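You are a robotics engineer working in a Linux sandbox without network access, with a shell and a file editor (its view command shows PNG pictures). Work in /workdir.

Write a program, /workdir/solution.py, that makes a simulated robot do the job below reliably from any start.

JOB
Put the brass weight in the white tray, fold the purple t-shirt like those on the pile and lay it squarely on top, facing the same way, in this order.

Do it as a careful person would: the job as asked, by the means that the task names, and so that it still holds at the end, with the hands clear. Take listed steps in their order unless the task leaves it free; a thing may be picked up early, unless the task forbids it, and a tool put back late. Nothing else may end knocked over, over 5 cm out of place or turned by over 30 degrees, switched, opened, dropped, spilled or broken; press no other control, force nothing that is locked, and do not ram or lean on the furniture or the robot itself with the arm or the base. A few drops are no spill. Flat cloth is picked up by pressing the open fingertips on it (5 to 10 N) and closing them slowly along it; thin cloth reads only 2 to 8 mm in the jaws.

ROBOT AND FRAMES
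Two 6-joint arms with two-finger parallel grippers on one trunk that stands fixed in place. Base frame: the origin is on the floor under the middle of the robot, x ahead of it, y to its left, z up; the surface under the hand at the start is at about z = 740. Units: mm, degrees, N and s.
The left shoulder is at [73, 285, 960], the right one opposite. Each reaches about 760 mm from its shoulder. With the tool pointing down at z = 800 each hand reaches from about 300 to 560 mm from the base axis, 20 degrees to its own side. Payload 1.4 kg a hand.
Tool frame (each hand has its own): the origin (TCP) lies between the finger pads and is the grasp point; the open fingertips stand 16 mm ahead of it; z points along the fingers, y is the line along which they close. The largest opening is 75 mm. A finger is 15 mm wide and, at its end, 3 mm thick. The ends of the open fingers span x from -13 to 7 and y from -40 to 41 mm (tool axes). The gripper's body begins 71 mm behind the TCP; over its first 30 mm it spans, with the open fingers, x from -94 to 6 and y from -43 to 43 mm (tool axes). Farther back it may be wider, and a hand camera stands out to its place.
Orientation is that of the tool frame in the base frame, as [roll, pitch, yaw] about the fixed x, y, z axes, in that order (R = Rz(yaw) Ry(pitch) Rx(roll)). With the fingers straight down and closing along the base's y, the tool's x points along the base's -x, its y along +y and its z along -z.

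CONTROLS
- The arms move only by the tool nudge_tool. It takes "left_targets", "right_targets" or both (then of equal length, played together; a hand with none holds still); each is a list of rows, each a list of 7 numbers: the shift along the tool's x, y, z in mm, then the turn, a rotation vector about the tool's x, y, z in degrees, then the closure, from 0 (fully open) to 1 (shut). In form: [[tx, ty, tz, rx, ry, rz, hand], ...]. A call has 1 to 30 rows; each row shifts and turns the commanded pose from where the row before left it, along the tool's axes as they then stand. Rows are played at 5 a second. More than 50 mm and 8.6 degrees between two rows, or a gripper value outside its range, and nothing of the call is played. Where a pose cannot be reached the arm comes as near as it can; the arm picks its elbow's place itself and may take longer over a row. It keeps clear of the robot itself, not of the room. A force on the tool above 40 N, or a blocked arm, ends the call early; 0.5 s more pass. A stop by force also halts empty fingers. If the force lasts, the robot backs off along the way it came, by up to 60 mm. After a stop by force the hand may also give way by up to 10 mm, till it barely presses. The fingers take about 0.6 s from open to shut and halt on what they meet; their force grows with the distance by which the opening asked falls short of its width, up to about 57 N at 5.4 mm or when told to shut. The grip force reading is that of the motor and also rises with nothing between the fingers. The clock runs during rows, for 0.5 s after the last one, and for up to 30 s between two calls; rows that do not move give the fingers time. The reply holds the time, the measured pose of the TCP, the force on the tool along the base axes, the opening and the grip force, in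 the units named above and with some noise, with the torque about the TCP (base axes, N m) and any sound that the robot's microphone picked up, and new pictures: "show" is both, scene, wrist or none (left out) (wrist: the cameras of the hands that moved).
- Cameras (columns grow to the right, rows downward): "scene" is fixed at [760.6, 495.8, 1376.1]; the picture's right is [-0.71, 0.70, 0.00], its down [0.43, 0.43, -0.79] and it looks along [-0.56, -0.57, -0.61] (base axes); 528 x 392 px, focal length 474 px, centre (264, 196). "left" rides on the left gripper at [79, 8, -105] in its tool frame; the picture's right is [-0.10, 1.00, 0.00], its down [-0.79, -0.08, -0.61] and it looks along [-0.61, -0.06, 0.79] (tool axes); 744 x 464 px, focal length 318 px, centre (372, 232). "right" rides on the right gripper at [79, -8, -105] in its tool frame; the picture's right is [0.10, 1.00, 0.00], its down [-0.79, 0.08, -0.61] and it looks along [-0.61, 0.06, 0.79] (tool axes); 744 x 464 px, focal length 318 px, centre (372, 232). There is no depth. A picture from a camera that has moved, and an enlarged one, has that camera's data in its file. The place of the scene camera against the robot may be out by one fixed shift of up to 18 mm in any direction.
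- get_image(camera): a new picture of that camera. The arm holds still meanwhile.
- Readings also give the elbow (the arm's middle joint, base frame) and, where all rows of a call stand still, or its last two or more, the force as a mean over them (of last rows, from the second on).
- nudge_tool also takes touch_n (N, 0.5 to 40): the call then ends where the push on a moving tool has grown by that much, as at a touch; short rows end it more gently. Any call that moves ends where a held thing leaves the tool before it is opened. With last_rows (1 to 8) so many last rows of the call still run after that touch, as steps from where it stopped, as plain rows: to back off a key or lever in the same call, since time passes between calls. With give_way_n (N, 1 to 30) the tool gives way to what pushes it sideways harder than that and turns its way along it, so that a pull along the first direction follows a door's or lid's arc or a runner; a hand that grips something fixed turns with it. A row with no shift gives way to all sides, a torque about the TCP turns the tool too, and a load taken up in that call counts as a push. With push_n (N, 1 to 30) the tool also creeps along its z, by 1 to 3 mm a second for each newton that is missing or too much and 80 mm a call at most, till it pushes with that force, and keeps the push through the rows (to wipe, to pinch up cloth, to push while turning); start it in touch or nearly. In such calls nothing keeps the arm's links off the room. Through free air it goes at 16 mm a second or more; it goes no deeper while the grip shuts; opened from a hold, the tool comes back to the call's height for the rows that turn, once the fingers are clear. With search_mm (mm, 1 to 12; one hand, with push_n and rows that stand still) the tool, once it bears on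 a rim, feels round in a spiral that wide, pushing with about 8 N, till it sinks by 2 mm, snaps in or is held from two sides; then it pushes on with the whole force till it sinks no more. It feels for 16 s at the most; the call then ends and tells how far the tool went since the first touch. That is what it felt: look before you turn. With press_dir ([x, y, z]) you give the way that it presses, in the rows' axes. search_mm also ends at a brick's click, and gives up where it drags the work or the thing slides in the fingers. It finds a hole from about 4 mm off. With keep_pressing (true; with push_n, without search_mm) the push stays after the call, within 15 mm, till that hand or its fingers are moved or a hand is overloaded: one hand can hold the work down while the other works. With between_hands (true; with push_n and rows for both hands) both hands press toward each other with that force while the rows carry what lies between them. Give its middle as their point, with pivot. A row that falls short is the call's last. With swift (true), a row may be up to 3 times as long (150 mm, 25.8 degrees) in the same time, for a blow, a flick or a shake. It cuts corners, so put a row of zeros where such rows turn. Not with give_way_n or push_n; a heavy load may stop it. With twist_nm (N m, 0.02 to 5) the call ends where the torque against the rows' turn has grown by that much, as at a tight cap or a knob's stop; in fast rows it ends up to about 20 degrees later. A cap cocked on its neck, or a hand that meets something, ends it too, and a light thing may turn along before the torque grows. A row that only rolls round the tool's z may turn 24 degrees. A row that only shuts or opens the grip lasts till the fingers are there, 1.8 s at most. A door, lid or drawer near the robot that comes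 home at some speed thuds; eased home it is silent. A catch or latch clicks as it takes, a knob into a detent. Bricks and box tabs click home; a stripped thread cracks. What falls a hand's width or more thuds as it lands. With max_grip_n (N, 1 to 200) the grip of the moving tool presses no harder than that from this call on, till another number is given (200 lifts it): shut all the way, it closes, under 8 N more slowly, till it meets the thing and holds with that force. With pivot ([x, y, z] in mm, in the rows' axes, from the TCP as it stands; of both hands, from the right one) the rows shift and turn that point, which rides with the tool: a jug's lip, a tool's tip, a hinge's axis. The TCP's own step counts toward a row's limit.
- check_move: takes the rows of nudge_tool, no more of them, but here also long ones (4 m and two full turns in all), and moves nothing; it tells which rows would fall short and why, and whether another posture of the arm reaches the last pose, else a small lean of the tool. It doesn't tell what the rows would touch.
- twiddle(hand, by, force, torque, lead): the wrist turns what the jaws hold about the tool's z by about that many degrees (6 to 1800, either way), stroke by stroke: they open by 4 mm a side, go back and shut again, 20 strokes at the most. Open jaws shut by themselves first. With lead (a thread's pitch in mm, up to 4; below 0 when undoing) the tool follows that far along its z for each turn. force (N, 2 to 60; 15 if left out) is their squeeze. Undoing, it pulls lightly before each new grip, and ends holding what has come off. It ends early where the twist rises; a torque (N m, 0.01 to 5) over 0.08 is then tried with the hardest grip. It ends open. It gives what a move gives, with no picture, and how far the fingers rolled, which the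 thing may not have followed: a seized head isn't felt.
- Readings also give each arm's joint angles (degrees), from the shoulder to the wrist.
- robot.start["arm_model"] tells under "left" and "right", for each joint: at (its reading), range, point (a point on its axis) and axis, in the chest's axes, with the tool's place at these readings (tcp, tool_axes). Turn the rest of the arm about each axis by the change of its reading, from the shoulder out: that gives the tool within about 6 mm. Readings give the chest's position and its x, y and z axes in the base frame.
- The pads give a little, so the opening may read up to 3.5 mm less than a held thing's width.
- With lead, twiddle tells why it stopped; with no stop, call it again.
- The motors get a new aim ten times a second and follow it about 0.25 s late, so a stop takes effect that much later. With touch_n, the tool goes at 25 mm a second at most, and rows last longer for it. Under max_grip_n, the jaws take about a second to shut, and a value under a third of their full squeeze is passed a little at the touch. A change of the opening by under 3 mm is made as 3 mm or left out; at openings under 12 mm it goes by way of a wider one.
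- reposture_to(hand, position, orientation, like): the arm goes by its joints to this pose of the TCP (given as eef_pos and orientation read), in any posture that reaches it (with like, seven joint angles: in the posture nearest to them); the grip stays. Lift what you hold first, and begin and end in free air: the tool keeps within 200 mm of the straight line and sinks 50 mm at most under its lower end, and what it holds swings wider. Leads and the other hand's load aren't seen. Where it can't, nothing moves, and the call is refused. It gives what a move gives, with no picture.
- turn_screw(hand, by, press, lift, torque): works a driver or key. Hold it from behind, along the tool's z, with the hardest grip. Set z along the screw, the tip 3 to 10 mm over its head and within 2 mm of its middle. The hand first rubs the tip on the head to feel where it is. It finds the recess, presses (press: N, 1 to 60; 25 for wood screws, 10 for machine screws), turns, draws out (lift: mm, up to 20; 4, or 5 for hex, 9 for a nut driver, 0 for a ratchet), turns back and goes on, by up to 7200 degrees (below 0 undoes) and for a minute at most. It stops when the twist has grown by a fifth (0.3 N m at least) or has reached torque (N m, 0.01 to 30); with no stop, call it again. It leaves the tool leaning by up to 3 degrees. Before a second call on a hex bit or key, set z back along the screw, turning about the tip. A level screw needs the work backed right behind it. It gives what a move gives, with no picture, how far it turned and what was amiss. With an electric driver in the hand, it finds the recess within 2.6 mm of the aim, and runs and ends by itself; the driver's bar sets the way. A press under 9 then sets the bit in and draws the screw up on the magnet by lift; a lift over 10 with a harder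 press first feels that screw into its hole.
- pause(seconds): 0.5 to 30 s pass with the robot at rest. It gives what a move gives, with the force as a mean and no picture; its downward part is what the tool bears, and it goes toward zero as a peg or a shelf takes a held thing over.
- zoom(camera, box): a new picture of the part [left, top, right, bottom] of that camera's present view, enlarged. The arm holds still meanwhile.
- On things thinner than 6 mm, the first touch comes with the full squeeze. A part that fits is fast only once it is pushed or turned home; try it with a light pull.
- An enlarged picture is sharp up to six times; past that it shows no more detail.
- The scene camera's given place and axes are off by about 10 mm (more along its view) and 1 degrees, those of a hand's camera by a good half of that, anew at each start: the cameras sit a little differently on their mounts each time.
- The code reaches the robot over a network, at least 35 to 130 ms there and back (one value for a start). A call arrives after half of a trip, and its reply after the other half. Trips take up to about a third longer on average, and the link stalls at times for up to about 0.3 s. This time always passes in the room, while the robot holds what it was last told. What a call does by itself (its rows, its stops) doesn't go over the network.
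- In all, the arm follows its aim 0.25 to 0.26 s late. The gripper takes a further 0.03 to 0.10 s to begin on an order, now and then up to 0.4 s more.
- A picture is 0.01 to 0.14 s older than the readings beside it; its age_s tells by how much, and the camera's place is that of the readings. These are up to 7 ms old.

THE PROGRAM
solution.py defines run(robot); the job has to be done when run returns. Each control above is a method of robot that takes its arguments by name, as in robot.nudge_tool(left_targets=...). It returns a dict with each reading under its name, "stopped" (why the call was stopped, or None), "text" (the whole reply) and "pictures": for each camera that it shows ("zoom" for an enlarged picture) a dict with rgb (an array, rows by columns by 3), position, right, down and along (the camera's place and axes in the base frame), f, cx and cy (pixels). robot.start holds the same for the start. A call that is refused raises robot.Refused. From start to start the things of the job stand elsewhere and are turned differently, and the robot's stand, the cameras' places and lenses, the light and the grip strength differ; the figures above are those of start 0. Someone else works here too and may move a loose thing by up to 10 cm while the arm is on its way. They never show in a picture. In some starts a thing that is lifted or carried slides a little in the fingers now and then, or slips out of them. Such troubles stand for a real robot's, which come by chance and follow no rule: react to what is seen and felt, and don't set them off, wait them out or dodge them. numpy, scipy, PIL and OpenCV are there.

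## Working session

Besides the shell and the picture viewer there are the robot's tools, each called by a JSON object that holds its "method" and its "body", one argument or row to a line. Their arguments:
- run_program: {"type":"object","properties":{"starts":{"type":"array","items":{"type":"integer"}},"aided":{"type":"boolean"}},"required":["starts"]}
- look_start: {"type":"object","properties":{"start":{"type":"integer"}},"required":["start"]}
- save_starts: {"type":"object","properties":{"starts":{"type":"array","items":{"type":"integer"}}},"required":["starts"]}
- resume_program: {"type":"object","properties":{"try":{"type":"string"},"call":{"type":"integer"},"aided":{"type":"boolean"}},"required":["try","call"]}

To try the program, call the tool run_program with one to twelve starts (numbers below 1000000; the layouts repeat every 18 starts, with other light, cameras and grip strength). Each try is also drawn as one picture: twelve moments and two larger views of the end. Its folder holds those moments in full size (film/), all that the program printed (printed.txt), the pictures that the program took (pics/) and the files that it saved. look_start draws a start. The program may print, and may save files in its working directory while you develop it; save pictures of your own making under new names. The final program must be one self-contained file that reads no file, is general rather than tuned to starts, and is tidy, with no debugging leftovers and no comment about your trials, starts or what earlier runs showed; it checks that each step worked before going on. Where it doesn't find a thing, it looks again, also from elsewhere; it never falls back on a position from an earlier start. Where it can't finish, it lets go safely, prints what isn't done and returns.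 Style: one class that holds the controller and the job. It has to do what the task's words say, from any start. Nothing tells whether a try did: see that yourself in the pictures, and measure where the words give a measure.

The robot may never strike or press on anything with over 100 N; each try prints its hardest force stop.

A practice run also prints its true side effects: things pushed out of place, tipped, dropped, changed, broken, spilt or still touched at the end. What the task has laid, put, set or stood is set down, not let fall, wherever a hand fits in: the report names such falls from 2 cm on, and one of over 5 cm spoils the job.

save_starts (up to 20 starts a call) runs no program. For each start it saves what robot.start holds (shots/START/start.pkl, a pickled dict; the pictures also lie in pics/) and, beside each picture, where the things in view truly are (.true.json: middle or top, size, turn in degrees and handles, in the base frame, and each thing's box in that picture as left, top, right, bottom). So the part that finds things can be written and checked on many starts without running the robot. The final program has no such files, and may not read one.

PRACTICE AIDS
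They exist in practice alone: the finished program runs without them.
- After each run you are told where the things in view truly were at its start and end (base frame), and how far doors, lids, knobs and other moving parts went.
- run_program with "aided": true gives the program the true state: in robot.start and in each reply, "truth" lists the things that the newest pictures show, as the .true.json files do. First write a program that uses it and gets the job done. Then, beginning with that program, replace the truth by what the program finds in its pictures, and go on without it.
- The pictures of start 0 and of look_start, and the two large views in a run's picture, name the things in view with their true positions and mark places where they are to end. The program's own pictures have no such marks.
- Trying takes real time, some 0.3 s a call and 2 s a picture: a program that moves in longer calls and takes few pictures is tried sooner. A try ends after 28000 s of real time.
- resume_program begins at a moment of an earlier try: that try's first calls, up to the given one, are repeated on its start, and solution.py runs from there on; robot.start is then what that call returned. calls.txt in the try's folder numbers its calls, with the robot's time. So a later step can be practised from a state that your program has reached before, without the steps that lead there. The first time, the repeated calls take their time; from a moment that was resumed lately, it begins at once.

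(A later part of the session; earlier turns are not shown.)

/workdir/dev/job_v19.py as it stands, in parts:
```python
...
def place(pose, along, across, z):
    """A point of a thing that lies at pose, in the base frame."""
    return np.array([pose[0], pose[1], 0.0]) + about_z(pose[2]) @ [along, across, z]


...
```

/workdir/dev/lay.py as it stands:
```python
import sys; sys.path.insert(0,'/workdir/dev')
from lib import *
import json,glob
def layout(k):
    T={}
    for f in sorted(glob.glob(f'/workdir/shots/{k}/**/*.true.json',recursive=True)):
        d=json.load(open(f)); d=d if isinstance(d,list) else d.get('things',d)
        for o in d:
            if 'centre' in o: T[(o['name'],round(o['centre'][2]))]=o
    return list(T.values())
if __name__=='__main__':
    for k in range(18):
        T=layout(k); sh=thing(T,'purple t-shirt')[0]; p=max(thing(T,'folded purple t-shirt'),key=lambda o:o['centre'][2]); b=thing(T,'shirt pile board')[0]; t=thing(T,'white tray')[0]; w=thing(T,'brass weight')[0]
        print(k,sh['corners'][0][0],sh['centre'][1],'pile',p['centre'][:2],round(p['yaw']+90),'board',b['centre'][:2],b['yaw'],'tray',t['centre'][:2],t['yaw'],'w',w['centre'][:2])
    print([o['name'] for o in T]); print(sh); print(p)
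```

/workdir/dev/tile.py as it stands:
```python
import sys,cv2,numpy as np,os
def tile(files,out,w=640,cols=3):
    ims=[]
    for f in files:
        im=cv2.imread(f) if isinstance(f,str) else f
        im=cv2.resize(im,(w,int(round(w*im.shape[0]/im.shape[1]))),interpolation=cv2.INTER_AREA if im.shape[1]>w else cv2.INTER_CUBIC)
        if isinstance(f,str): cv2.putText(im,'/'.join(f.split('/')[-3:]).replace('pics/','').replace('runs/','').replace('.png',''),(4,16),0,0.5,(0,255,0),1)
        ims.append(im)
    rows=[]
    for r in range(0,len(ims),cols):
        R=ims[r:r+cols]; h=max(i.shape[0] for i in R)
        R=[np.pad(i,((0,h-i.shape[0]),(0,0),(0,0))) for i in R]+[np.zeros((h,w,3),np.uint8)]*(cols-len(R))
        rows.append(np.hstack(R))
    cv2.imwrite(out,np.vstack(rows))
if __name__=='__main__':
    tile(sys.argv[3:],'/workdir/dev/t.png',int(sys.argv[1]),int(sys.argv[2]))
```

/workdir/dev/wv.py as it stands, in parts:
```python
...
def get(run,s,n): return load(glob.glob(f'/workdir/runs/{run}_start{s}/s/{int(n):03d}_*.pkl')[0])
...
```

```bash
cd /workdir; for s in 1 12 13; do echo == $s; head -42 runs/024_start$s/log.txt | cut -c1-200 | tail -28; done; python dev/ev.py 024; cat dev/wv.py
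```

```text
== 1
calibrate_arms t=12 n=6 gap=65 | l [268 -76 963] d=[3 1 3] tilt=7 F=[-3  6 -3] w=75.0 g=0 | r [ 360 -276  961] d=[-2  0  1] tilt=0 F=[-4 -1 -1] w=74.8 g=0
  look 10 left
  look 11 right
calibrate_arms t=14 n=5 gap=59 | l [304 -48 914] d=[-4  0  4] tilt=1 F=[-3  2  0] w=75.0 g=0 | r [ 361 -258  911] d=[-3 -1  1] tilt=8 F=[-3  0  0] w=74.8 g=0
  look 12 left
  look 13 right
NOTE joints 8 [-0.2 -1.4  1.6 -1.5 -1.1 -2.6] [-1.  -0.3  0.2 -0.6 -1.7  0. ]
  look 14 left
park         t=17 n=5 gap=96 | r [ 326 -446  934] d=[-4  4 -6] tilt=1 F=[ 1  1 -1] w=74.8 g=0
  look 15 left
  look 16 scene
  look 17 left
grasp_weight t=19 n=4 gap=229 | l [319 -45 809] d=[ 1 -5  7] tilt=9 F=[-1  0  2] w=59.9 g=0
  look 18 left
NOTE weight [318.8 -44.5 743.7] 5.910975468981045
grasp_weight t=21 n=4 gap=245 | l [316 -40 763] d=[ 1 -4  7] tilt=9 F=[1 0 1] w=59.9 g=0
grasp_weight t=22 n=2 gap=245 | l [316 -40 762] d=[ 1 -4  7] tilt=9 F=[ 2 -3  2] w=17.1 g=50
carry_weight t=25 n=13 gap=237 | l [392 354 844] d=[-2  3 -1] tilt=8 F=[-5  0 -2] w=17.1 g=50
  look 19 left
set_weight_down t=26 n=3 gap=511 | l [381 336 805] d=[-1  3  3] tilt=8 F=[2 0 0] w=17.1 g=51
set_weight_down t=28 n=5 gap=511 | l [382 335 770] d=[0 2 9] tilt=8 F=[0 0 6] w=17.1 g=49
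set_weight_down t=29 n=2 gap=511 | l [384 335 770] d=[2 2 9] tilt=9 F=[-1  1  2] w=38.1 g=0
rise         t=31 n=4 gap=511 | l [380 333 875] d=[-2  1 -5] tilt=7 F=[ 0  0 -2] w=38.1 g=0
  look 20 left
  look 21 right
find_shirt   t=35 n=15 gap=132 | l [ 235 -119  853] d=[-1  0  3] tilt=11 F=[-2  8 -2] w=14.0 g=0
  look 22 left
pinch        t=37 n=4 gap=92 | l [ 230 -181  795] d=[ 1 -4 10] tilt=10 F=[-2  4  1] w=34.2 g=0
== 12
calibrate_arms t=11 n=6 gap=104 | l [287 -67 963] d=[4 4 3] tilt=8 F=[-3  5 -3] w=75.1 g=0 | r [ 394 -309  960] d=[-1  2  0] tilt=0 F=[-4  0 -2] w=75.1 g=0
  look 10 left
  look 11 right
calibrate_arms t=13 n=5 gap=103 | l [330 -30 912] d=[-5 -2  2] tilt=1 F=[-2  2 -1] w=75.1 g=0 | r [ 397 -284  911] d=[ 0 -4  1] tilt=8 F=[-4 -1 -1] w=75.1 g=0
  look 12 left
  look 13 right
NOTE joints 8 [-1.   1.1 -1.7  2.5 -3.5 -1.8] [-0.4 -0.5  0.2  0.2 -0.8 -2.7]
  look 14 left
park         t=16 n=5 gap=131 | r [ 333 -451  938] d=[ 3 -1 -2] tilt=1 F=[ 4 -3  1] w=75.1 g=0
  look 15 left
  look 16 scene
  look 17 left
grasp_weight t=18 n=4 gap=226 | l [351 -62 810] d=[-1 -3  8] tilt=9 F=[ 0 -1  1] w=59.9 g=0
  look 18 left
NOTE weight [352.2 -64.2 746. ] 7.943181014007115
grasp_weight t=20 n=4 gap=249 | l [351 -62 766] d=[ 0 -4  8] tilt=9 F=[0 0 1] w=59.9 g=0
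grasp_weight t=21 n=2 gap=249 | l [350 -61 764] d=[ 0 -3  6] tilt=9 F=[ 1 -2  2] w=17.1 g=54
carry_weight t=25 n=14 gap=242 | l [495 354 845] d=[-2  2  0] tilt=8 F=[-9 -1 -2] w=16.9 g=55
  look 19 left
set_weight_down t=26 n=2 gap=511 | l [486 355 803] d=[0 0 1] tilt=8 F=[ 3 -1  0] w=16.9 g=55
set_weight_down t=27 n=5 gap=511 | l [487 355 772] d=[ 1  0 11] tilt=8 F=[-2 -2  4] w=16.9 g=54
set_weight_down t=28 n=2 gap=511 | l [487 356 768] d=[1 0 7] tilt=8 F=[-1  0  2] w=38.0 g=0
rise         t=30 n=4 gap=511 | l [486 356 872] d=[ 0  1 -8] tilt=7 F=[ 1  0 -2] w=38.0 g=0
  look 20 left
  look 21 right
find_shirt   t=34 n=14 gap=190 | l [ 343 -121  854] d=[ 3 -1  4] tilt=11 F=[-6  8 -2] w=13.9 g=0
  look 22 left
pinch        t=36 n=4 gap=155 | l [ 318 -188  790] d=[ 1 -2  5] tilt=18 F=[-1  1  0] w=33.8 g=0
== 13
calibrate_arms t=12 n=6 gap=96 | l [286 -68 963] d=[2 1 3] tilt=8 F=[-1  2 -1] w=74.8 g=0 | r [ 380 -300  961] d=[-1  4  1] tilt=1 F=[-4  1 -2] w=75.2 g=0
  look 10 left
  look 11 right
calibrate_arms t=14 n=5 gap=89 | l [332 -30 914] d=[-2 -1  4] tilt=1 F=[-4  3 -2] w=74.8 g=0 | r [ 381 -272  911] d=[-2 -1  1] tilt=8 F=[-3  0  0] w=75.2 g=0
  look 12 left
  look 13 right
NOTE joints 8 [ 0.3  1.9 -3.1  4.4  0.1  1. ] [-0.2  0.4 -1.   1.5 -0.1 -0.7]
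  look 14 left
park         t=17 n=5 gap=123 | r [ 329 -450  934] d=[-1  0 -6] tilt=1 F=[2 0 0] w=75.2 g=0
  look 15 left
  look 16 scene
  look 17 left
grasp_weight t=19 n=4 gap=241 | l [326 -27 809] d=[ 6 -2  7] tilt=9 F=[0 1 2] w=59.6 g=0
  look 18 left
NOTE weight [320.4 -32.4 747.5] 10.50567373368232
grasp_weight t=21 n=2 gap=252 | l [323 -32 813] d=[3 1 3] tilt=8 F=[0 2 0] w=59.6 g=0
  look 19 left
NOTE weight [320.4 -33.3 745.7] 1.9794479304567745
grasp_weight t=22 n=4 gap=249 | l [319 -33 763] d=[ 4 -2  6] tilt=9 F=[1 0 1] w=59.6 g=0
grasp_weight t=24 n=2 gap=249 | l [320 -33 764] d=[ 5 -2  6] tilt=9 F=[ 2 -1  2] w=17.2 g=54
carry_weight t=27 n=14 gap=250 | l [460 342 843] d=[-4 -1 -2] tilt=8 F=[-6 -1 -2] w=16.8 g=54
  look 20 left
set_weight_down t=28 n=2 gap=511 | l [469 352 802] d=[-4 -2  0] tilt=8 F=[-5 -1  0] w=16.8 g=54
set_weight_down t=30 n=5 gap=511 | l [475 354 776] d=[ 2 -1 15] tilt=8 F=[3 0 8] w=16.8 g=53
set_weight_down t=31 n=2 gap=511 | l [474 353 767] d=[ 1 -1  6] tilt=9 F=[-3  0  2] w=38.0 g=1
rise         t=32 n=4 gap=511 | l [471 354 871] d=[-2 -1 -9] tilt=7 F=[-1  0 -2] w=37.6 g=0
  look 21 left
  look 22 right
024 0 L0 {}   
  strip yaw 2 len 421 hem [87,-91] sh [83,-88] own [19,-29] top 765  drag neck [-15,-3] hem [[29,0],[31,-10]] hands [4,5]   -1.8/32.0 -1.8/22.0 n 10 w 2.7; 3.4; 6.5 7.6;
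  hang span 119 dz -4 hem [[21,-185],[-22,-188]] neck [15,-7,-195]  END near [[-116,90],[-122,-85]] far [[95,86],[84,-92]] W 175>177 neck [92,-2] hem [[55,26],[66,-28]] top 827 open 0.28
024 1 L1 {} EXC RuntimeError: a place is out of the arms' reach ['ENDED short []', 'ENDED short []', 'ENDED short []'] 
   n 0 w 2.8; 3.1;
024 2 L2 {}   
  strip yaw 2 len 418 hem [82,-88] sh [83,-90] own [13,-23] top 768  drag neck [-18,-5] hem [[27,4],[29,0]] hands [3,3]   -2.1/28.0 -2.1/30.0 n 6 w 2.9; 2.9; 8.2 7.3;
  hang span 117 dz -3 hem [[29,-194],[-21,-193]] neck [20,8,-203]  END near [[-117,84],[-114,-84]] far [[93,95],[91,-82]] W 168>177 neck [94,8] hem [[67,31],[67,-24]] top 828 open 0.26
024 3 L3 {}   
  strip yaw 0 len 410 hem [88,-86] sh [82,-80] own [22,-34] top 763  drag neck [-17,-12] hem [[31,0],[29,-3]] hands [4,7]   2.0/None 2.0/32.0 n 10 w 2.6; 3.0; 5.3 5.9;
  hang span 108 dz -2 hem [[11,-180],[-9,-182]] neck [52,7,-187]  END near [[-119,70],[-124,-85]] far [[88,68],[82,-104]] W 154>172 neck [87,-24] hem [[38,-4],[38,-40]] top 829 open 0.26
024 4 L4 {}   
  strip yaw 4 len 412 hem [96,-101] sh [85,-90] own [28,-43] top 767  drag neck [-17,-15] hem [[34,-2],[36,-3]] hands [7,7]   -3.7/None -3.7/29.0 n 6 w 2.4; 2.6; 6.6 8.1;
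  hang span 107 dz -1 hem [[19,-186],[-7,-182]] neck [53,8,-180]  END near [[-114,90],[-127,-71]] far [[91,65],[68,-108]] W 160>172 neck [89,-10] hem [[54,7],[52,-31]] top 828 open 0.26
024 5 L5 {}   
  strip yaw 4 len 423 hem [98,-85] sh [90,-77] own [44,-21] top 764  drag neck [-25,-10] hem [[35,2],[35,-2]] hands [4,1]   1.4/31.0 1.4/26.0 n 10 w 2.8; 2.8; 7.6 8.6;
  hang span 112 dz 2 hem [[57,-193],[-4,-192]] neck [55,-23,-181]  END near [[-122,74],[-108,-98]] far [[86,88],[100,-71]] W 172>158 neck [92,-3] hem [[49,72],[64,-3]] top 833 open 0.27
024 11 L11 {}  ['ENDED short []'] 
  strip yaw 5 len 424 hem [95,-85] sh [80,-70] own [29,-25] top 765  drag neck [-19,-5] hem [[28,2],[29,-1]] hands [2,1]   -3.1/30.0 -3.1/31.0 n 8 w 2.8; 2.8; 6.3 6.3;
  hang span 125 dz 3 hem [[27,-194],[-28,-201]] neck [36,-5,-194]  END near [[-118,89],[-100,-93]] far [[79,111],[87,-75]] W 182>187 neck [95,14] hem [[74,53],[73,-31]] top 829 open 0.29
024 12 L12 {} EXC RuntimeError: a place is out of the arms' reach ['ENDED short []', 'ENDED short []', 'ENDED short []'] 
   n 0 w 2.7; 2.7;
024 13 L13 {} EXC RuntimeError: a place is out of the arms' reach ['ENDED short []', 'ENDED short []', 'ENDED short []'] 
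   n 0 w 2.8; 2.8;
024 14 L14 {}   
  strip yaw 3 len 414 hem [87,-89] sh [79,-80] own [24,-18] top 766  drag neck [-13,-19] hem [[43,-2],[28,-7]] hands [11,6]   -1.7/None -1.7/28.0 n 8 w 2.8; 2.8; 6.4 5.6;
  hang span 101 dz 2 hem [[18,-183],[12,-182]] neck [27,-4,-194]  END near [[-120,86],[-121,-83]] far [[94,78],[80,-96]] W 169>174 neck [92,-9] hem [[42,18],[48,-4]] top 827 open 0.27
024 16 L16 {}   
  strip yaw 1 len 410 hem [92,-88] sh [84,-80] own [26,-25] top 766  drag neck [-17,-15] hem [[38,4],[33,1]] hands [10,9]   -0.9/23.0 -0.9/29.0 n 8 w 2.0; 4.0; 6.8 7.8;
  hang span 107 dz -6 hem [[15,-185],[4,-177]] neck [32,9,-195]  END near [[-122,77],[-119,-79]] far [[88,88],[84,-91]] W 156>179 neck [88,0] hem [[49,20],[46,0]] top 825 open 0.26
024 17 L17 {}   
  strip yaw 2 len 407 hem [84,-79] sh [82,-77] own [16,-34] top 769  drag neck [-23,-5] hem [[30,-2],[33,-3]] hands [6,5]   -1.6/24.0 -1.6/25.0 n 4 w 2.7; 2.7; 6.8 8.0;
  hang span 114 dz -3 hem [[2,-195],[-16,-189]] neck [28,25,-185]  END near [[-116,70],[-120,-90]] far [[82,88],[85,-90]] W 160>178 neck [89,1] hem [[76,-1],[76,-44]] top 822 open 0.26
import sys,glob; sys.path.insert(0,'/workdir/dev')
from job import *
import pickle
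from tile import tile
from lib import thing
np.set_printoptions(precision=1,suppress=True,linewidth=200,legacy='1.25')
def load(f):
    d=pickle.load(open(f,'rb')); v=dict(d['pic']); c=d['cam']; v.update(colour_masks(v['rgb'],d['wood'][c])); ax=ShirtFolder.axes(v)
    if 'rig' in d:
        s=ShirtFolder.__new__(ShirtFolder); s.wood,s.mount,s.mount_error,s.joint_error=d['wood'],d['rig'],d['mount'],d['je']
        s.robot=type('R',(),dict(get_image=lambda _,camera:dict(pictures={c:d['pic']})))(); return s.look(c),d
    if c in HANDS: v['apex']=v['position']+d['apex'][c]@ax; v['position']=v['position']+d['mount'][c]@ax
    return v,d
def get(run,s,n): return load(glob.glob(f'/workdir/runs/{run}_start{s}/s/{int(n):03d}_*.pkl')[0])
if __name__=='__main__':
    ims=[]
    for a in sys.argv[3:]:
        run,s,ns=a.split(':')
        for n in ns.split(','):
            v,d=get(run,s,n); im=v['rgb'][:,:,::-1].copy()
            for p in border(v['cloth'],v['ground'],5).astype(int)[::3]: im[p[1],p[0]]=(0,255,0)
            if 'apex' in v: cv2.circle(im,project(v,v['apex']).astype(int).tolist(),4,(0,0,255),-1)
            cv2.putText(im,f'{s}:{n} {d["mount"].get(d["cam"])}',(4,20),0,.7,(0,255,0),2); ims.append(im)
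    tile(ims,'/workdir/dev/t.png',int(sys.argv[1]),int(sys.argv[2]))
```

```bash
cd /workdir; grep -n "pile\"" dev/job_v19.py; cat > /tmp/a.py <<'E'
import sys; sys.path.insert(0,'/workdir/dev')
from wv import *
for s in (0,1,2,3,4,5,11,12,13,14,16,17):
    v,d=get('024',s,16); print(s,d['pile'],place(d['pile'],340,0,0))
E
python /tmp/a.py; python dev/crop.py 024 380 "0 2 3 4 5 11 14 16 17" "check_pile" 3; cat dev/crop.py; cat dev/ev.py
```

```text
790:            self.pile = self.find("pile", self.see_pile, self.views(LEFT, place(self.pile, PILE_MIDDLE, 0, 0)))
854:            raise RuntimeError("the shirt slipped on its way to the pile")
880:        self.pile = self.find("pile", self.see_pile, self.views(LEFT, (400, 120)))
0 [51.9 52.9  2.3] [391.6  66.8   0. ]
1 [311.2 -13.3 -56.3] [ 499.9 -296.1    0. ]
2 [21.8 64.9  1.5] [361.6  73.6   0. ]
3 [165.4  -0.7   4.9] [504.2  28.1   0. ]
4 [170.9 113.2  -6.5] [508.7  74.6   0. ]
5 [111.7 262.7  -0.9] [451.6 257.2   0. ]
11 [190.9 141.6  -2.1] [530.7 129.2   0. ]
12 [313.4 -26.9 -40.9] [ 570.2 -249.7    0. ]
13 [  68.3 -177.2    5.9] [ 406.5 -142.     0. ]
14 [121.1  13.1   9.6] [456.4  69.9   0. ]
16 [ 38.3 107.4  -9. ] [374.1  54.4   0. ]
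17 [ 20.7 196.3  -9.6] [355.9 139.3   0. ]
import sys,glob; sys.path.insert(0,'/workdir/dev')
from lib import *
from tile import tile
run,w,starts,tags=sys.argv[1],int(sys.argv[2]),sys.argv[3].split(),sys.argv[4].split()
ims=[]
for s in starts:
    for t in tags:
        f=sorted(glob.glob(f'/workdir/runs/{run}_start{s}*/s/*_{t}.pkl') if not os.path.exists(f'/workdir/runs/{run}_start{s}') else glob.glob(f'/workdir/runs/{run}_start{s}/s/*_{t}.pkl'))
        if not f: ims.append(np.zeros((w,w,3),np.uint8)); continue
        d=pickle.load(open(f[-1],'rb')); pic=d['pic']; sh=thing(d['truth'] or [],'purple t-shirt'); c=np.array(sh[0]['centre'] if sh else [450,0,800.])
        uv=project(pic,c); r=pic['f']*230/((c-pic['position'])@pic['along']); k=w/2/r
        im=cv2.warpAffine(pic['rgb'][:,:,::-1],np.array([[k,0,w/2-k*uv[0]],[0,k,w/2-k*uv[1]]]),(w,w),flags=cv2.INTER_CUBIC)
        im=(255*(im/255)**.7).astype(np.uint8); cv2.putText(im,f'{s} {t}',(4,16),0,.5,(0,255,0),1); ims.append(im)
tile(ims,'/workdir/dev/t.png',w,int(sys.argv[5]) if len(sys.argv)>5 else len(tags))
import sys,glob,re; sys.path.insert(0,'/workdir/dev')
from hang import *
def quad(C):
    C=A(C,float); C=C[np.argsort(C[:,0])]; return np.r_[C[:2][np.argsort(-C[:2,1])],C[2:][np.argsort(-C[2:,1])]]  # nearL nearR farL farR
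mode=sys.argv[2] if len(sys.argv)>2 else 'sdhe'
for run in sys.argv[1].split(','):
  for d in sorted(glob.glob(f'/workdir/runs/{run}_start*'),key=lambda d:int(d.split('start')[-1])):
    k=int(d.split('start')[-1]); txt=open(d+'/log.txt').read(); print(run,k,f'L{k%18}',txt.split('\n')[0][:100].replace("'",'').replace(' ',''), 'EXC '+txt.strip().split('\n')[-1] if 'EXC' in txt else '',re.findall('ENDED.{5,50}',txt) or '','thud'*('thud' in txt))
    pile=max(thing(layout(k%18),'folded purple t-shirt'),key=lambda o:o['centre'][2])
    fs=glob.glob(d+'/s/*_end.pkl')
    if fs: pile=max(thing(pickle.load(open(fs[-1],'rb'))['truth'] or [],'folded purple t-shirt')+[pile],key=lambda o:o['centre'][2]+3*(o is not pile))
    s,_=ld(d,'strip')
    if s and 's' in mode:
        Q=quad(s['corners']); dd=Q[2]+Q[3]-Q[0]-Q[1]; yaw=np.degrees(np.arctan2(dd[1],dd[0])); f=lambda p:((A(p)-s['neck'])@rz(yaw))[...,:2]
        print(f"  strip yaw {yaw:.0f} len {-f(Q)[:2,0].mean():.0f} hem {S(f(Q)[:2,1])} sh {S(f(Q)[2:,1])} own {S(f(s['own_corners'])[:2,1])} top {s['top_z']:.0f}",end='')
    (p,t0),(c,t1)=ld(d,'pressed'),ld(d,'closed')
    if p and c and 'd' in mode:
        print(f"  drag neck {S((A(c['neck'])-p['neck'])[:2])} hem {S((A(c['own_corners'])-p['own_corners'])[:2,:2])} hands {S([t1[h][0]-t0[h][0] for h in H])}",end='')
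    h=re.findall(r'NOTE half (\w) (\S+) (\S+)',txt); print('  ',*[[a+'/'+b for x,a,b in h if x==c][-1] for c in 'LR' if h],'n',len(h),'w',*[' '.join(re.findall(r'w=(\S+)',l))+';' for l in re.findall(r'\npinch .*g=[1-9].*',txt)])
    o,t=ld(d,'over')
    if o and 'h' in mode:
        dd=t['left']-t['right']; R=rz(np.degrees(np.arctan2(-dd[0],dd[1]))); f=lambda p:(A(p)-(t['left']+t['right'])/2)@R; c=f(o['own_corners'])
        print('  hang span',S(np.hypot(*dd[:2])),'dz',S(dd[2]),'hem',S(c[:2,1:]),'neck',S(f(o['neck'])),end='')
    s,_=ld(d,'end')
    if s and 'e' in mode:
        f=lambda p:((A(p)-pile['centre'])@rz(pile['yaw']+90))[...,:2]; Q=quad(f(s['corners']))
        print(f"  END near {S(Q[:2])} far {S(Q[2:])} W {S(Q[0,1]-Q[1,1])}>{S(Q[2,1]-Q[3,1])} neck {S(f(s['neck']))} hem {S(f(s['own_corners'])[:2])} top {s['top_z']:.0f} open {s['lies_open']}")
```

View /workdir/dev/t.png

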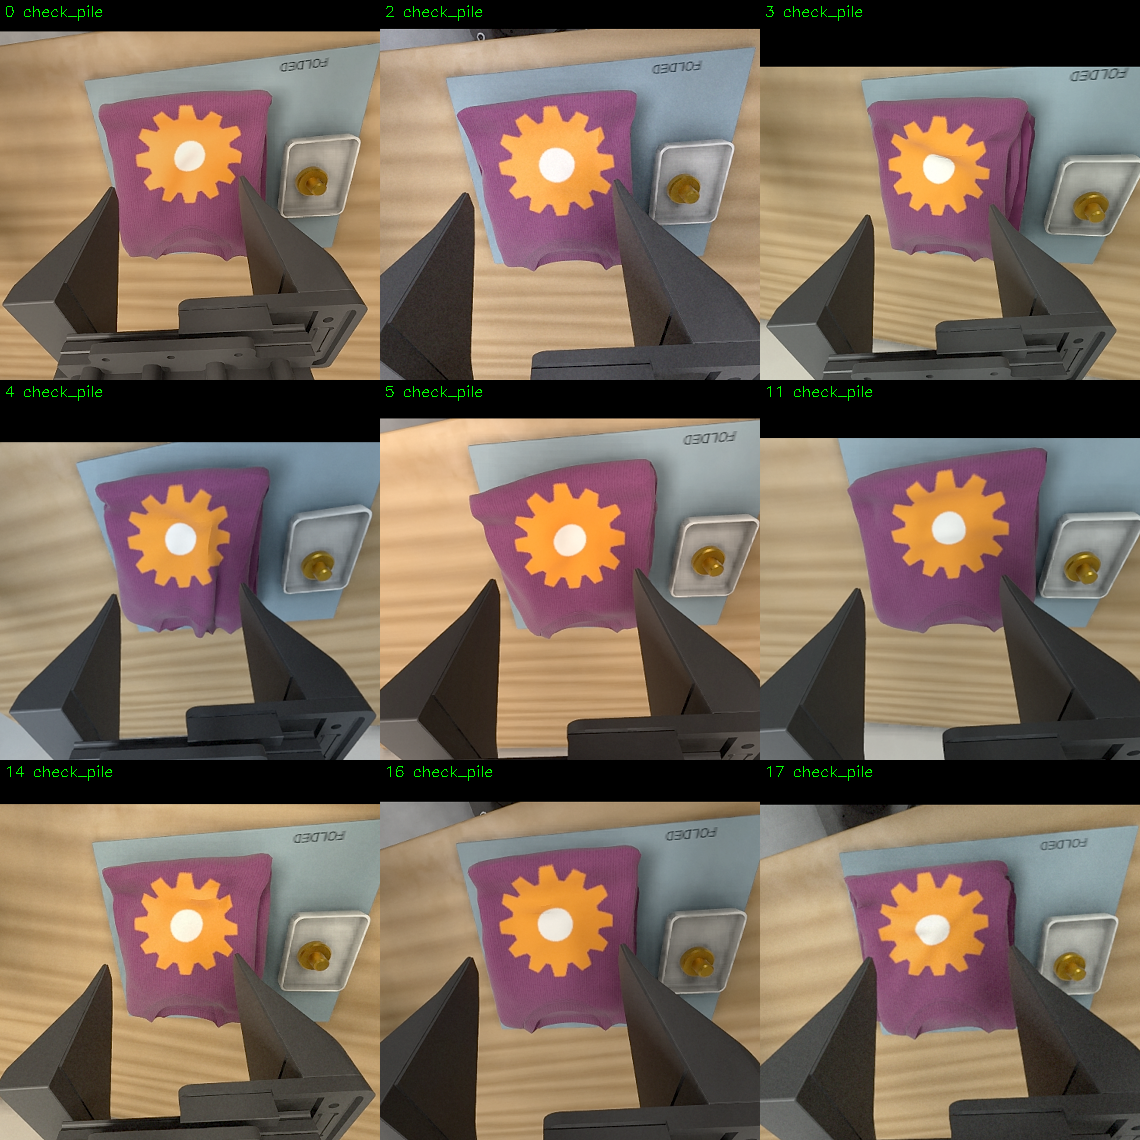

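```bash
cd /workdir; cat dev/hang.py; for s in 3 4 0; do echo == $s; grep -n "NOTE strip" -A200 runs/024_start$s/log.txt | grep -v "look \|^.*LOOK" | cut -c1-200 ; done
```

```text
import sys,glob,re; sys.path.insert(0,'/workdir/dev')
from lay import *
np.set_printoptions(legacy='1.25')
A=np.array; S=lambda a:str(np.round(a).astype(int).tolist()).replace(' ','')
def ld(d,tag):
    f=sorted(glob.glob(f'{d}/s/*_scene_{tag}.pkl'))
    if not f: return None,None
    p=pickle.load(open(f[-1],'rb')); t=thing(p['truth'] or [],'purple t-shirt')
    if 'true' in p: return (t[0] if t else None),{h:p['true'][h][0] for h in H}
    return (t[0] if t else None),{h:A(p['state'][h+'_eef_pos'])+eul(p['state'][h+'_orientation'])[:,2]*12 for h in H}
if __name__=='__main__':
 for run in sys.argv[1].split(','):
  for d in sorted(glob.glob(f'/workdir/runs/{run}_start*'),key=lambda d:int(d.split('start')[-1])):
    k=int(d.split('start')[-1]); s,_=ld(d,'strip'); o,t=ld(d,'over')
    if o is None or s is None: continue
    dd=t['left']-t['right']; R=rz(np.degrees(np.arctan2(-dd[0],dd[1]))); f=lambda p:(A(p)-(t['left']+t['right'])/2)@R
    c=f(o['own_corners']); so=A(s['own_corners'])
    print(run,k,'span',S(np.hypot(*dd[:2])),'dz',S(dd[2]),'hemL',S(c[0]),'hemR',S(c[1]),'mid',S(c[:2,1].mean()),'dz',S(c[0,2]-c[1,2]),'apart',S(np.linalg.norm(so[0]-so[1])),S(np.linalg.norm(c[0]-c[1])),'neck',S(f(o['neck'])),'sl',S(c[2:]))
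== 3
89:NOTE strip right 1.5654328 (array([ 275.7, -154.7,    0.1,    3.1,   -0.9,  -13. ]), 221, 173) [68, 74]
90-NOTE edges [ 80.5  85.2 -79.  -86.2]
93-NOTE pile [165.4   2.8   4.5] [169.1   6.3   5.6] [165.4  -0.7   4.9]
94-pinch        t=112 n=13 gap=(3, 'ha', 'ha') | l [ 496 -103  794] d=[6 1 9] tilt=29 F=[ 5 -3  2] w=70.0 g=0 | r [ 490 -212  791] d=[-1  1  6] tilt=32 F=[-2 -1  0] w=70.0 g=0
97-NOTE skew 4.6 [-30.1 -18. ]
98-NOTE half L -24.1 None
99-NOTE half R -24.1 46.0
100-press        t=116 n=11 gap=(3, 'ha', 'ha') | l [ 470 -110  755] d=[ 7 -6 24] tilt=30 F=[-4  4  5] w=70.0 g=0 | r [ 474 -228  754] d=[ 4  3 23] tilt=32 F=[-2  0 10] w=70.0 g=0
103-NOTE skew -6.1 [-23.2  -3.8]
104-NOTE half L -13.5 None
105-NOTE half R -13.5 31.0
106-press        t=119 n=12 gap=(19, 'ha', 'ha') | l [ 457 -109  755] d=[ 7 -5 24] tilt=30 F=[-2  2  3] w=70.0 g=0 | r [ 462 -229  754] d=[ 4  3 23] tilt=33 F=[-2 -1 10] w=70.0 g=1
109-NOTE skew -7.0 [-10.8   7.6]
110-NOTE half L -1.6 14.0
111-NOTE half R -1.6 33.0
112-press        t=122 n=12 gap=(6, 'ha', 'ha') | l [ 455 -124  761] d=[ 5 -8 30] tilt=30 F=[-2  4  7] w=70.0 g=0
115-NOTE skew -10.2 [4.7 6.4]
116-NOTE half L 5.5 35.0
117-NOTE half R 5.5 33.0
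118-press        t=126 n=12 gap=(6, 'ha', 'ha') | l [ 462 -120  755] d=[  4 -10  24] tilt=30 F=[-1  2  5] w=70.0 g=0 | r [ 465 -229  754] d=[ 4  3 23] tilt=33 F=[-2 -1 10] w=70.0 g=0
121-NOTE skew -4.3 [0. 4.]
122-NOTE half L 2.0 None
123-NOTE half R 2.0 32.0
125-pinch        t=145 n=12 gap=(13, 'ha', 'ha') | l [ 467 -124  754] d=[  9 -14  23] tilt=32 F=[ 1 -1  4] w=5.3 g=54 | r [ 471 -224  754] d=[11  8 23] tilt=35 F=[-2  0  8] w=5.9 g=54
127-lay_on_pile  t=148 n=11 gap=29 | l [ 465 -120 1041] d=[-4 -9  5] tilt=52 F=[-8  4 -5] w=5.3 g=54 | r [ 470 -229 1027] d=[ 1  7 -9] tilt=57 F=[-1  2 -2] w=5.9 g=54
128-lay_on_pile  t=152 n=16 gap=114 | l [ 636   88 1013] d=[ -5 -12   8] tilt=58 F=[-5  0 -2] w=5.3 g=54 | r [ 645  -21 1015] d=[-7  5 10] tilt=68 F=[0 2 1] w=5.9 g=54
130-lay_on_pile  t=156 n=15 gap=(18, 'ha', 'ha') | l [399  70 820] d=[  5 -10   4] tilt=30 F=[ 6 -3 -1] w=5.3 g=54 | r [410 -40 819] d=[6 6 3] tilt=34 F=[6 3 0] w=5.9 g=54
132-lay_on_pile  t=157 n=1 gap=(18, 'ha', 'ha') | l [396  74 817] d=[ 2 -5  1] tilt=29 F=[2 0 0] w=30.4 g=0 | r [407 -41 817] d=[3 4 1] tilt=33 F=[3 1 0] w=30.0 g=0
133-lay_on_pile  t=158 n=3 gap=41 | l [370 117 901] d=[-5 -2 -5] tilt=27 F=[-1 -1 -3] w=30.4 g=0 | r [382 -84 899] d=[-2  1 -7] tilt=32 F=[-1  0 -2] w=30.0 g=0
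134-check_pile   t=162 n=15 gap=112 | l [416  24 950] d=[1 2 0] tilt=11 F=[-7  5 -2] w=74.9 g=0 | r [ 335 -346  940] d=[5 4 0] tilt=0 F=[1 1 0] w=74.9 g=0
== 4
86:NOTE strip right 1.9590888 (array([ 306.3, -141. ,    3.6,    0.2,   -0.5,   -8.5]), 181, 180) [64, 57]
87-NOTE edges [ 85.7  89.4 -80.3 -90.1]
90-NOTE pile [167.6 112.9  -6.7] [174.4 147.9 -13.6] [170.9 113.2  -6.5]
91-pinch        t=94 n=14 gap=(10, 'ha', 'ha') | l [524 -71 796] d=[ 7  1 11] tilt=29 F=[-1  0  1] w=70.0 g=0 | r [ 529 -188  793] d=[4 0 8] tilt=32 F=[0 0 2] w=70.0 g=0
94-NOTE skew 0.7 [-23.5 -19.4]
95-NOTE half L -21.4 20.0
96-NOTE half R -21.4 35.0
97-press        t=97 n=11 gap=(8, 'ha', 'ha') | l [503 -86 756] d=[ 7 -5 25] tilt=30 F=[0 1 5] w=70.0 g=0 | r [ 509 -195  749] d=[ 5  2 18] tilt=32 F=[-1 -1  6] w=70.0 g=0
100-NOTE skew -1.6 [11.4 -0.1]
101-NOTE half L 5.7 None
102-NOTE half R 5.7 28.0
103-press        t=101 n=12 gap=(8, 'ha', 'ha') | l [506 -86 756] d=[ 3 -5 25] tilt=29 F=[-1  1  6] w=70.0 g=0 | r [ 510 -194  749] d=[ 3  2 18] tilt=33 F=[-1 -1  6] w=70.0 g=0
106-NOTE skew 0.6 [-4.4 -3. ]
107-NOTE half L -3.7 None
108-NOTE half R -3.7 29.0
110-pinch        t=111 n=12 gap=(10, 'ha', 'ha') | l [514 -93 755] d=[ 11 -12  24] tilt=32 F=[ 4 -2  4] w=6.6 g=32 | r [ 518 -192  749] d=[10  5 18] tilt=34 F=[-1  0  6] w=8.1 g=12
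112-lay_on_pile  t=114 n=11 gap=(25, 'ha', 'ha') | l [ 510  -89 1034] d=[-2 -9 -2] tilt=54 F=[ 1 -2 -1] w=6.4 g=32 | r [ 518 -199 1027] d=[-2  6 -9] tilt=57 F=[-4  4 -4] w=7.7 g=9
113-lay_on_pile  t=118 n=14 gap=115 | l [ 647   88 1008] d=[ -8 -10   3] tilt=62 F=[-6 -1 -3] w=6.4 g=32 | r [ 623  -16 1010] d=[-7  8  5] tilt=62 F=[-6  1 -3] w=7.7 g=8
115-lay_on_pile  t=122 n=15 gap=(17, 'ha', 'ha') | l [416 140 816] d=[ 3 -9  0] tilt=30 F=[ 3 -1  0] w=6.4 g=32 | r [394  38 830] d=[ 7 11 14] tilt=35 F=[2 2 0] w=7.7 g=9
117-lay_on_pile  t=127 n=1 gap=(17, 'ha', 'ha') | l [415 144 814] d=[ 2 -5 -2] tilt=29 F=[ 2 -1  0] w=30.4 g=0 | r [388  31 823] d=[1 4 7] tilt=33 F=[-1 -1  2] w=29.7 g=0
118-lay_on_pile  t=128 n=3 gap=40 | l [391 187 900] d=[-2 -2 -6] tilt=27 F=[-2 -1 -2] w=30.4 g=0 | r [366 -14 898] d=[-1 -1 -8] tilt=31 F=[ 0  0 -3] w=29.7 g=0
119-check_pile   t=132 n=16 gap=124 | l [417  92 952] d=[1 4 2] tilt=6 F=[-3  3  0] w=74.6 g=0 | r [ 329 -348  939] d=[-1  2 -1] tilt=1 F=[-4 -1 -2] w=75.0 g=0
== 0
73:NOTE strip right 1.8783729 (array([ 285.6, -142.8,    3.9,   -0.6,   -1.8,   -3.7]), 214, 126) [58, 73]
74-NOTE edges [ 87.1  88.4 -88.4 -92.1]
77-NOTE pile [57.4 80.  -0.9] [76.  57.5 -0.7] [51.9 52.9  2.3]
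78-pinch        t=82 n=14 gap=(13, 'ha', 'ha') | l [499 -75 796] d=[ 2 -3 11] tilt=27 F=[-1  1  2] w=69.5 g=0 | r [ 508 -194  792] d=[3 1 7] tilt=32 F=[0 1 1] w=69.9 g=0
81-NOTE skew -3.3 [-15.8 -17.4]
82-NOTE half L -16.6 21.0
83-NOTE half R -16.6 36.0
84-press        t=85 n=10 gap=(13, 'ha', 'ha') | l [489 -85 755] d=[ 7 -4 24] tilt=28 F=[-3  3  6] w=69.5 g=0 | r [ 492 -202  747] d=[ 5  1 16] tilt=32 F=[-2 -1  6] w=69.9 g=0
87-NOTE skew 3.4 [-7.3  1.1]
88-NOTE half L -3.1 29.0
89-NOTE half R -3.1 24.0
90-press        t=88 n=12 gap=(13, 'ha', 'ha') | l [486 -86 755] d=[ 7 -5 24] tilt=28 F=[-1  3  6] w=69.5 g=0 | r [ 493 -202  747] d=[ 3  2 16] tilt=32 F=[-1 -1  6] w=70.1 g=0
93-NOTE skew -0.9 [-7.3 -2.9]
94-NOTE half L -5.1 32.0
95-NOTE half R -5.1 23.0
96-press        t=91 n=12 gap=(13, 'ha', 'ha') | l [481 -86 755] d=[ 7 -5 24] tilt=29 F=[-1  2  5] w=69.5 g=0 | r [ 489 -202  748] d=[ 4  1 17] tilt=32 F=[-2 -1  6] w=69.9 g=0
99-NOTE skew -1.9 [-3.7 -2.9]
100-NOTE half L -3.3 34.0
101-NOTE half R -3.3 23.0
102-press        t=95 n=12 gap=(18, 'ha', 'ha') | l [480 -83 755] d=[ 5 -7 24] tilt=28 F=[-3  2  5] w=69.5 g=0
105-NOTE skew -3.3 [-0.9 -2.8]
106-NOTE half L -1.8 32.0
107-NOTE half R -1.8 22.0
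109-pinch        t=110 n=12 gap=(18, 'ha', 'ha') | l [484 -88 754] d=[  9 -12  23] tilt=30 F=[0 1 5] w=6.5 g=32 | r [ 493 -199  748] d=[ 8  5 17] tilt=33 F=[-1  0  6] w=7.6 g=12
111-lay_on_pile  t=113 n=11 gap=35 | l [ 480  -84 1033] d=[-4 -9 -3] tilt=51 F=[-2 -1 -2] w=6.5 g=32 | r [ 491 -204 1026] d=[ -2   8 -10] tilt=57 F=[-3  4 -2] w=7.0 g=8
112-lay_on_pile  t=117 n=14 gap=112 | l [ 535  127 1008] d=[ -5 -10   3] tilt=49 F=[-4 -2 -1] w=6.5 g=32 | r [ 533    9 1012] d=[-5  9  7] tilt=56 F=[-5  1 -2] w=7.0 g=8
114-lay_on_pile  t=120 n=15 gap=28 | l [298 131 819] d=[  5 -10   3] tilt=29 F=[ 4 -3 -1] w=6.5 g=32 | r [297  18 828] d=[ 7 15 12] tilt=36 F=[0 2 2] w=7.0 g=8
116-lay_on_pile  t=126 n=1 gap=28 | l [295 138 816] d=[ 3 -3  0] tilt=28 F=[ 1 -1 -1] w=30.4 g=0 | r [294  10 823] d=[4 7 7] tilt=34 F=[ 0 -1  2] w=30.0 g=0
117-lay_on_pile  t=128 n=3 gap=51 | l [270 183 901] d=[-2  1 -5] tilt=26 F=[-1 -1 -2] w=30.4 g=0 | r [268 -37 900] d=[-2 -1 -6] tilt=31 F=[ 0  0 -2] w=30.0 g=0
118-check_pile   t=131 n=15 gap=121 | l [308  79 951] d=[0 3 1] tilt=9 F=[-4  4 -3] w=75.0 g=0 | r [ 330 -348  940] d=[0 2 0] tilt=1 F=[-1  0 -2] w=75.0 g=0
```

```bash
cd /workdir; python dev/crop.py 024 300 "3 4 0 16" "strip closed over landed end" 5
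```

```text
(no output)
```

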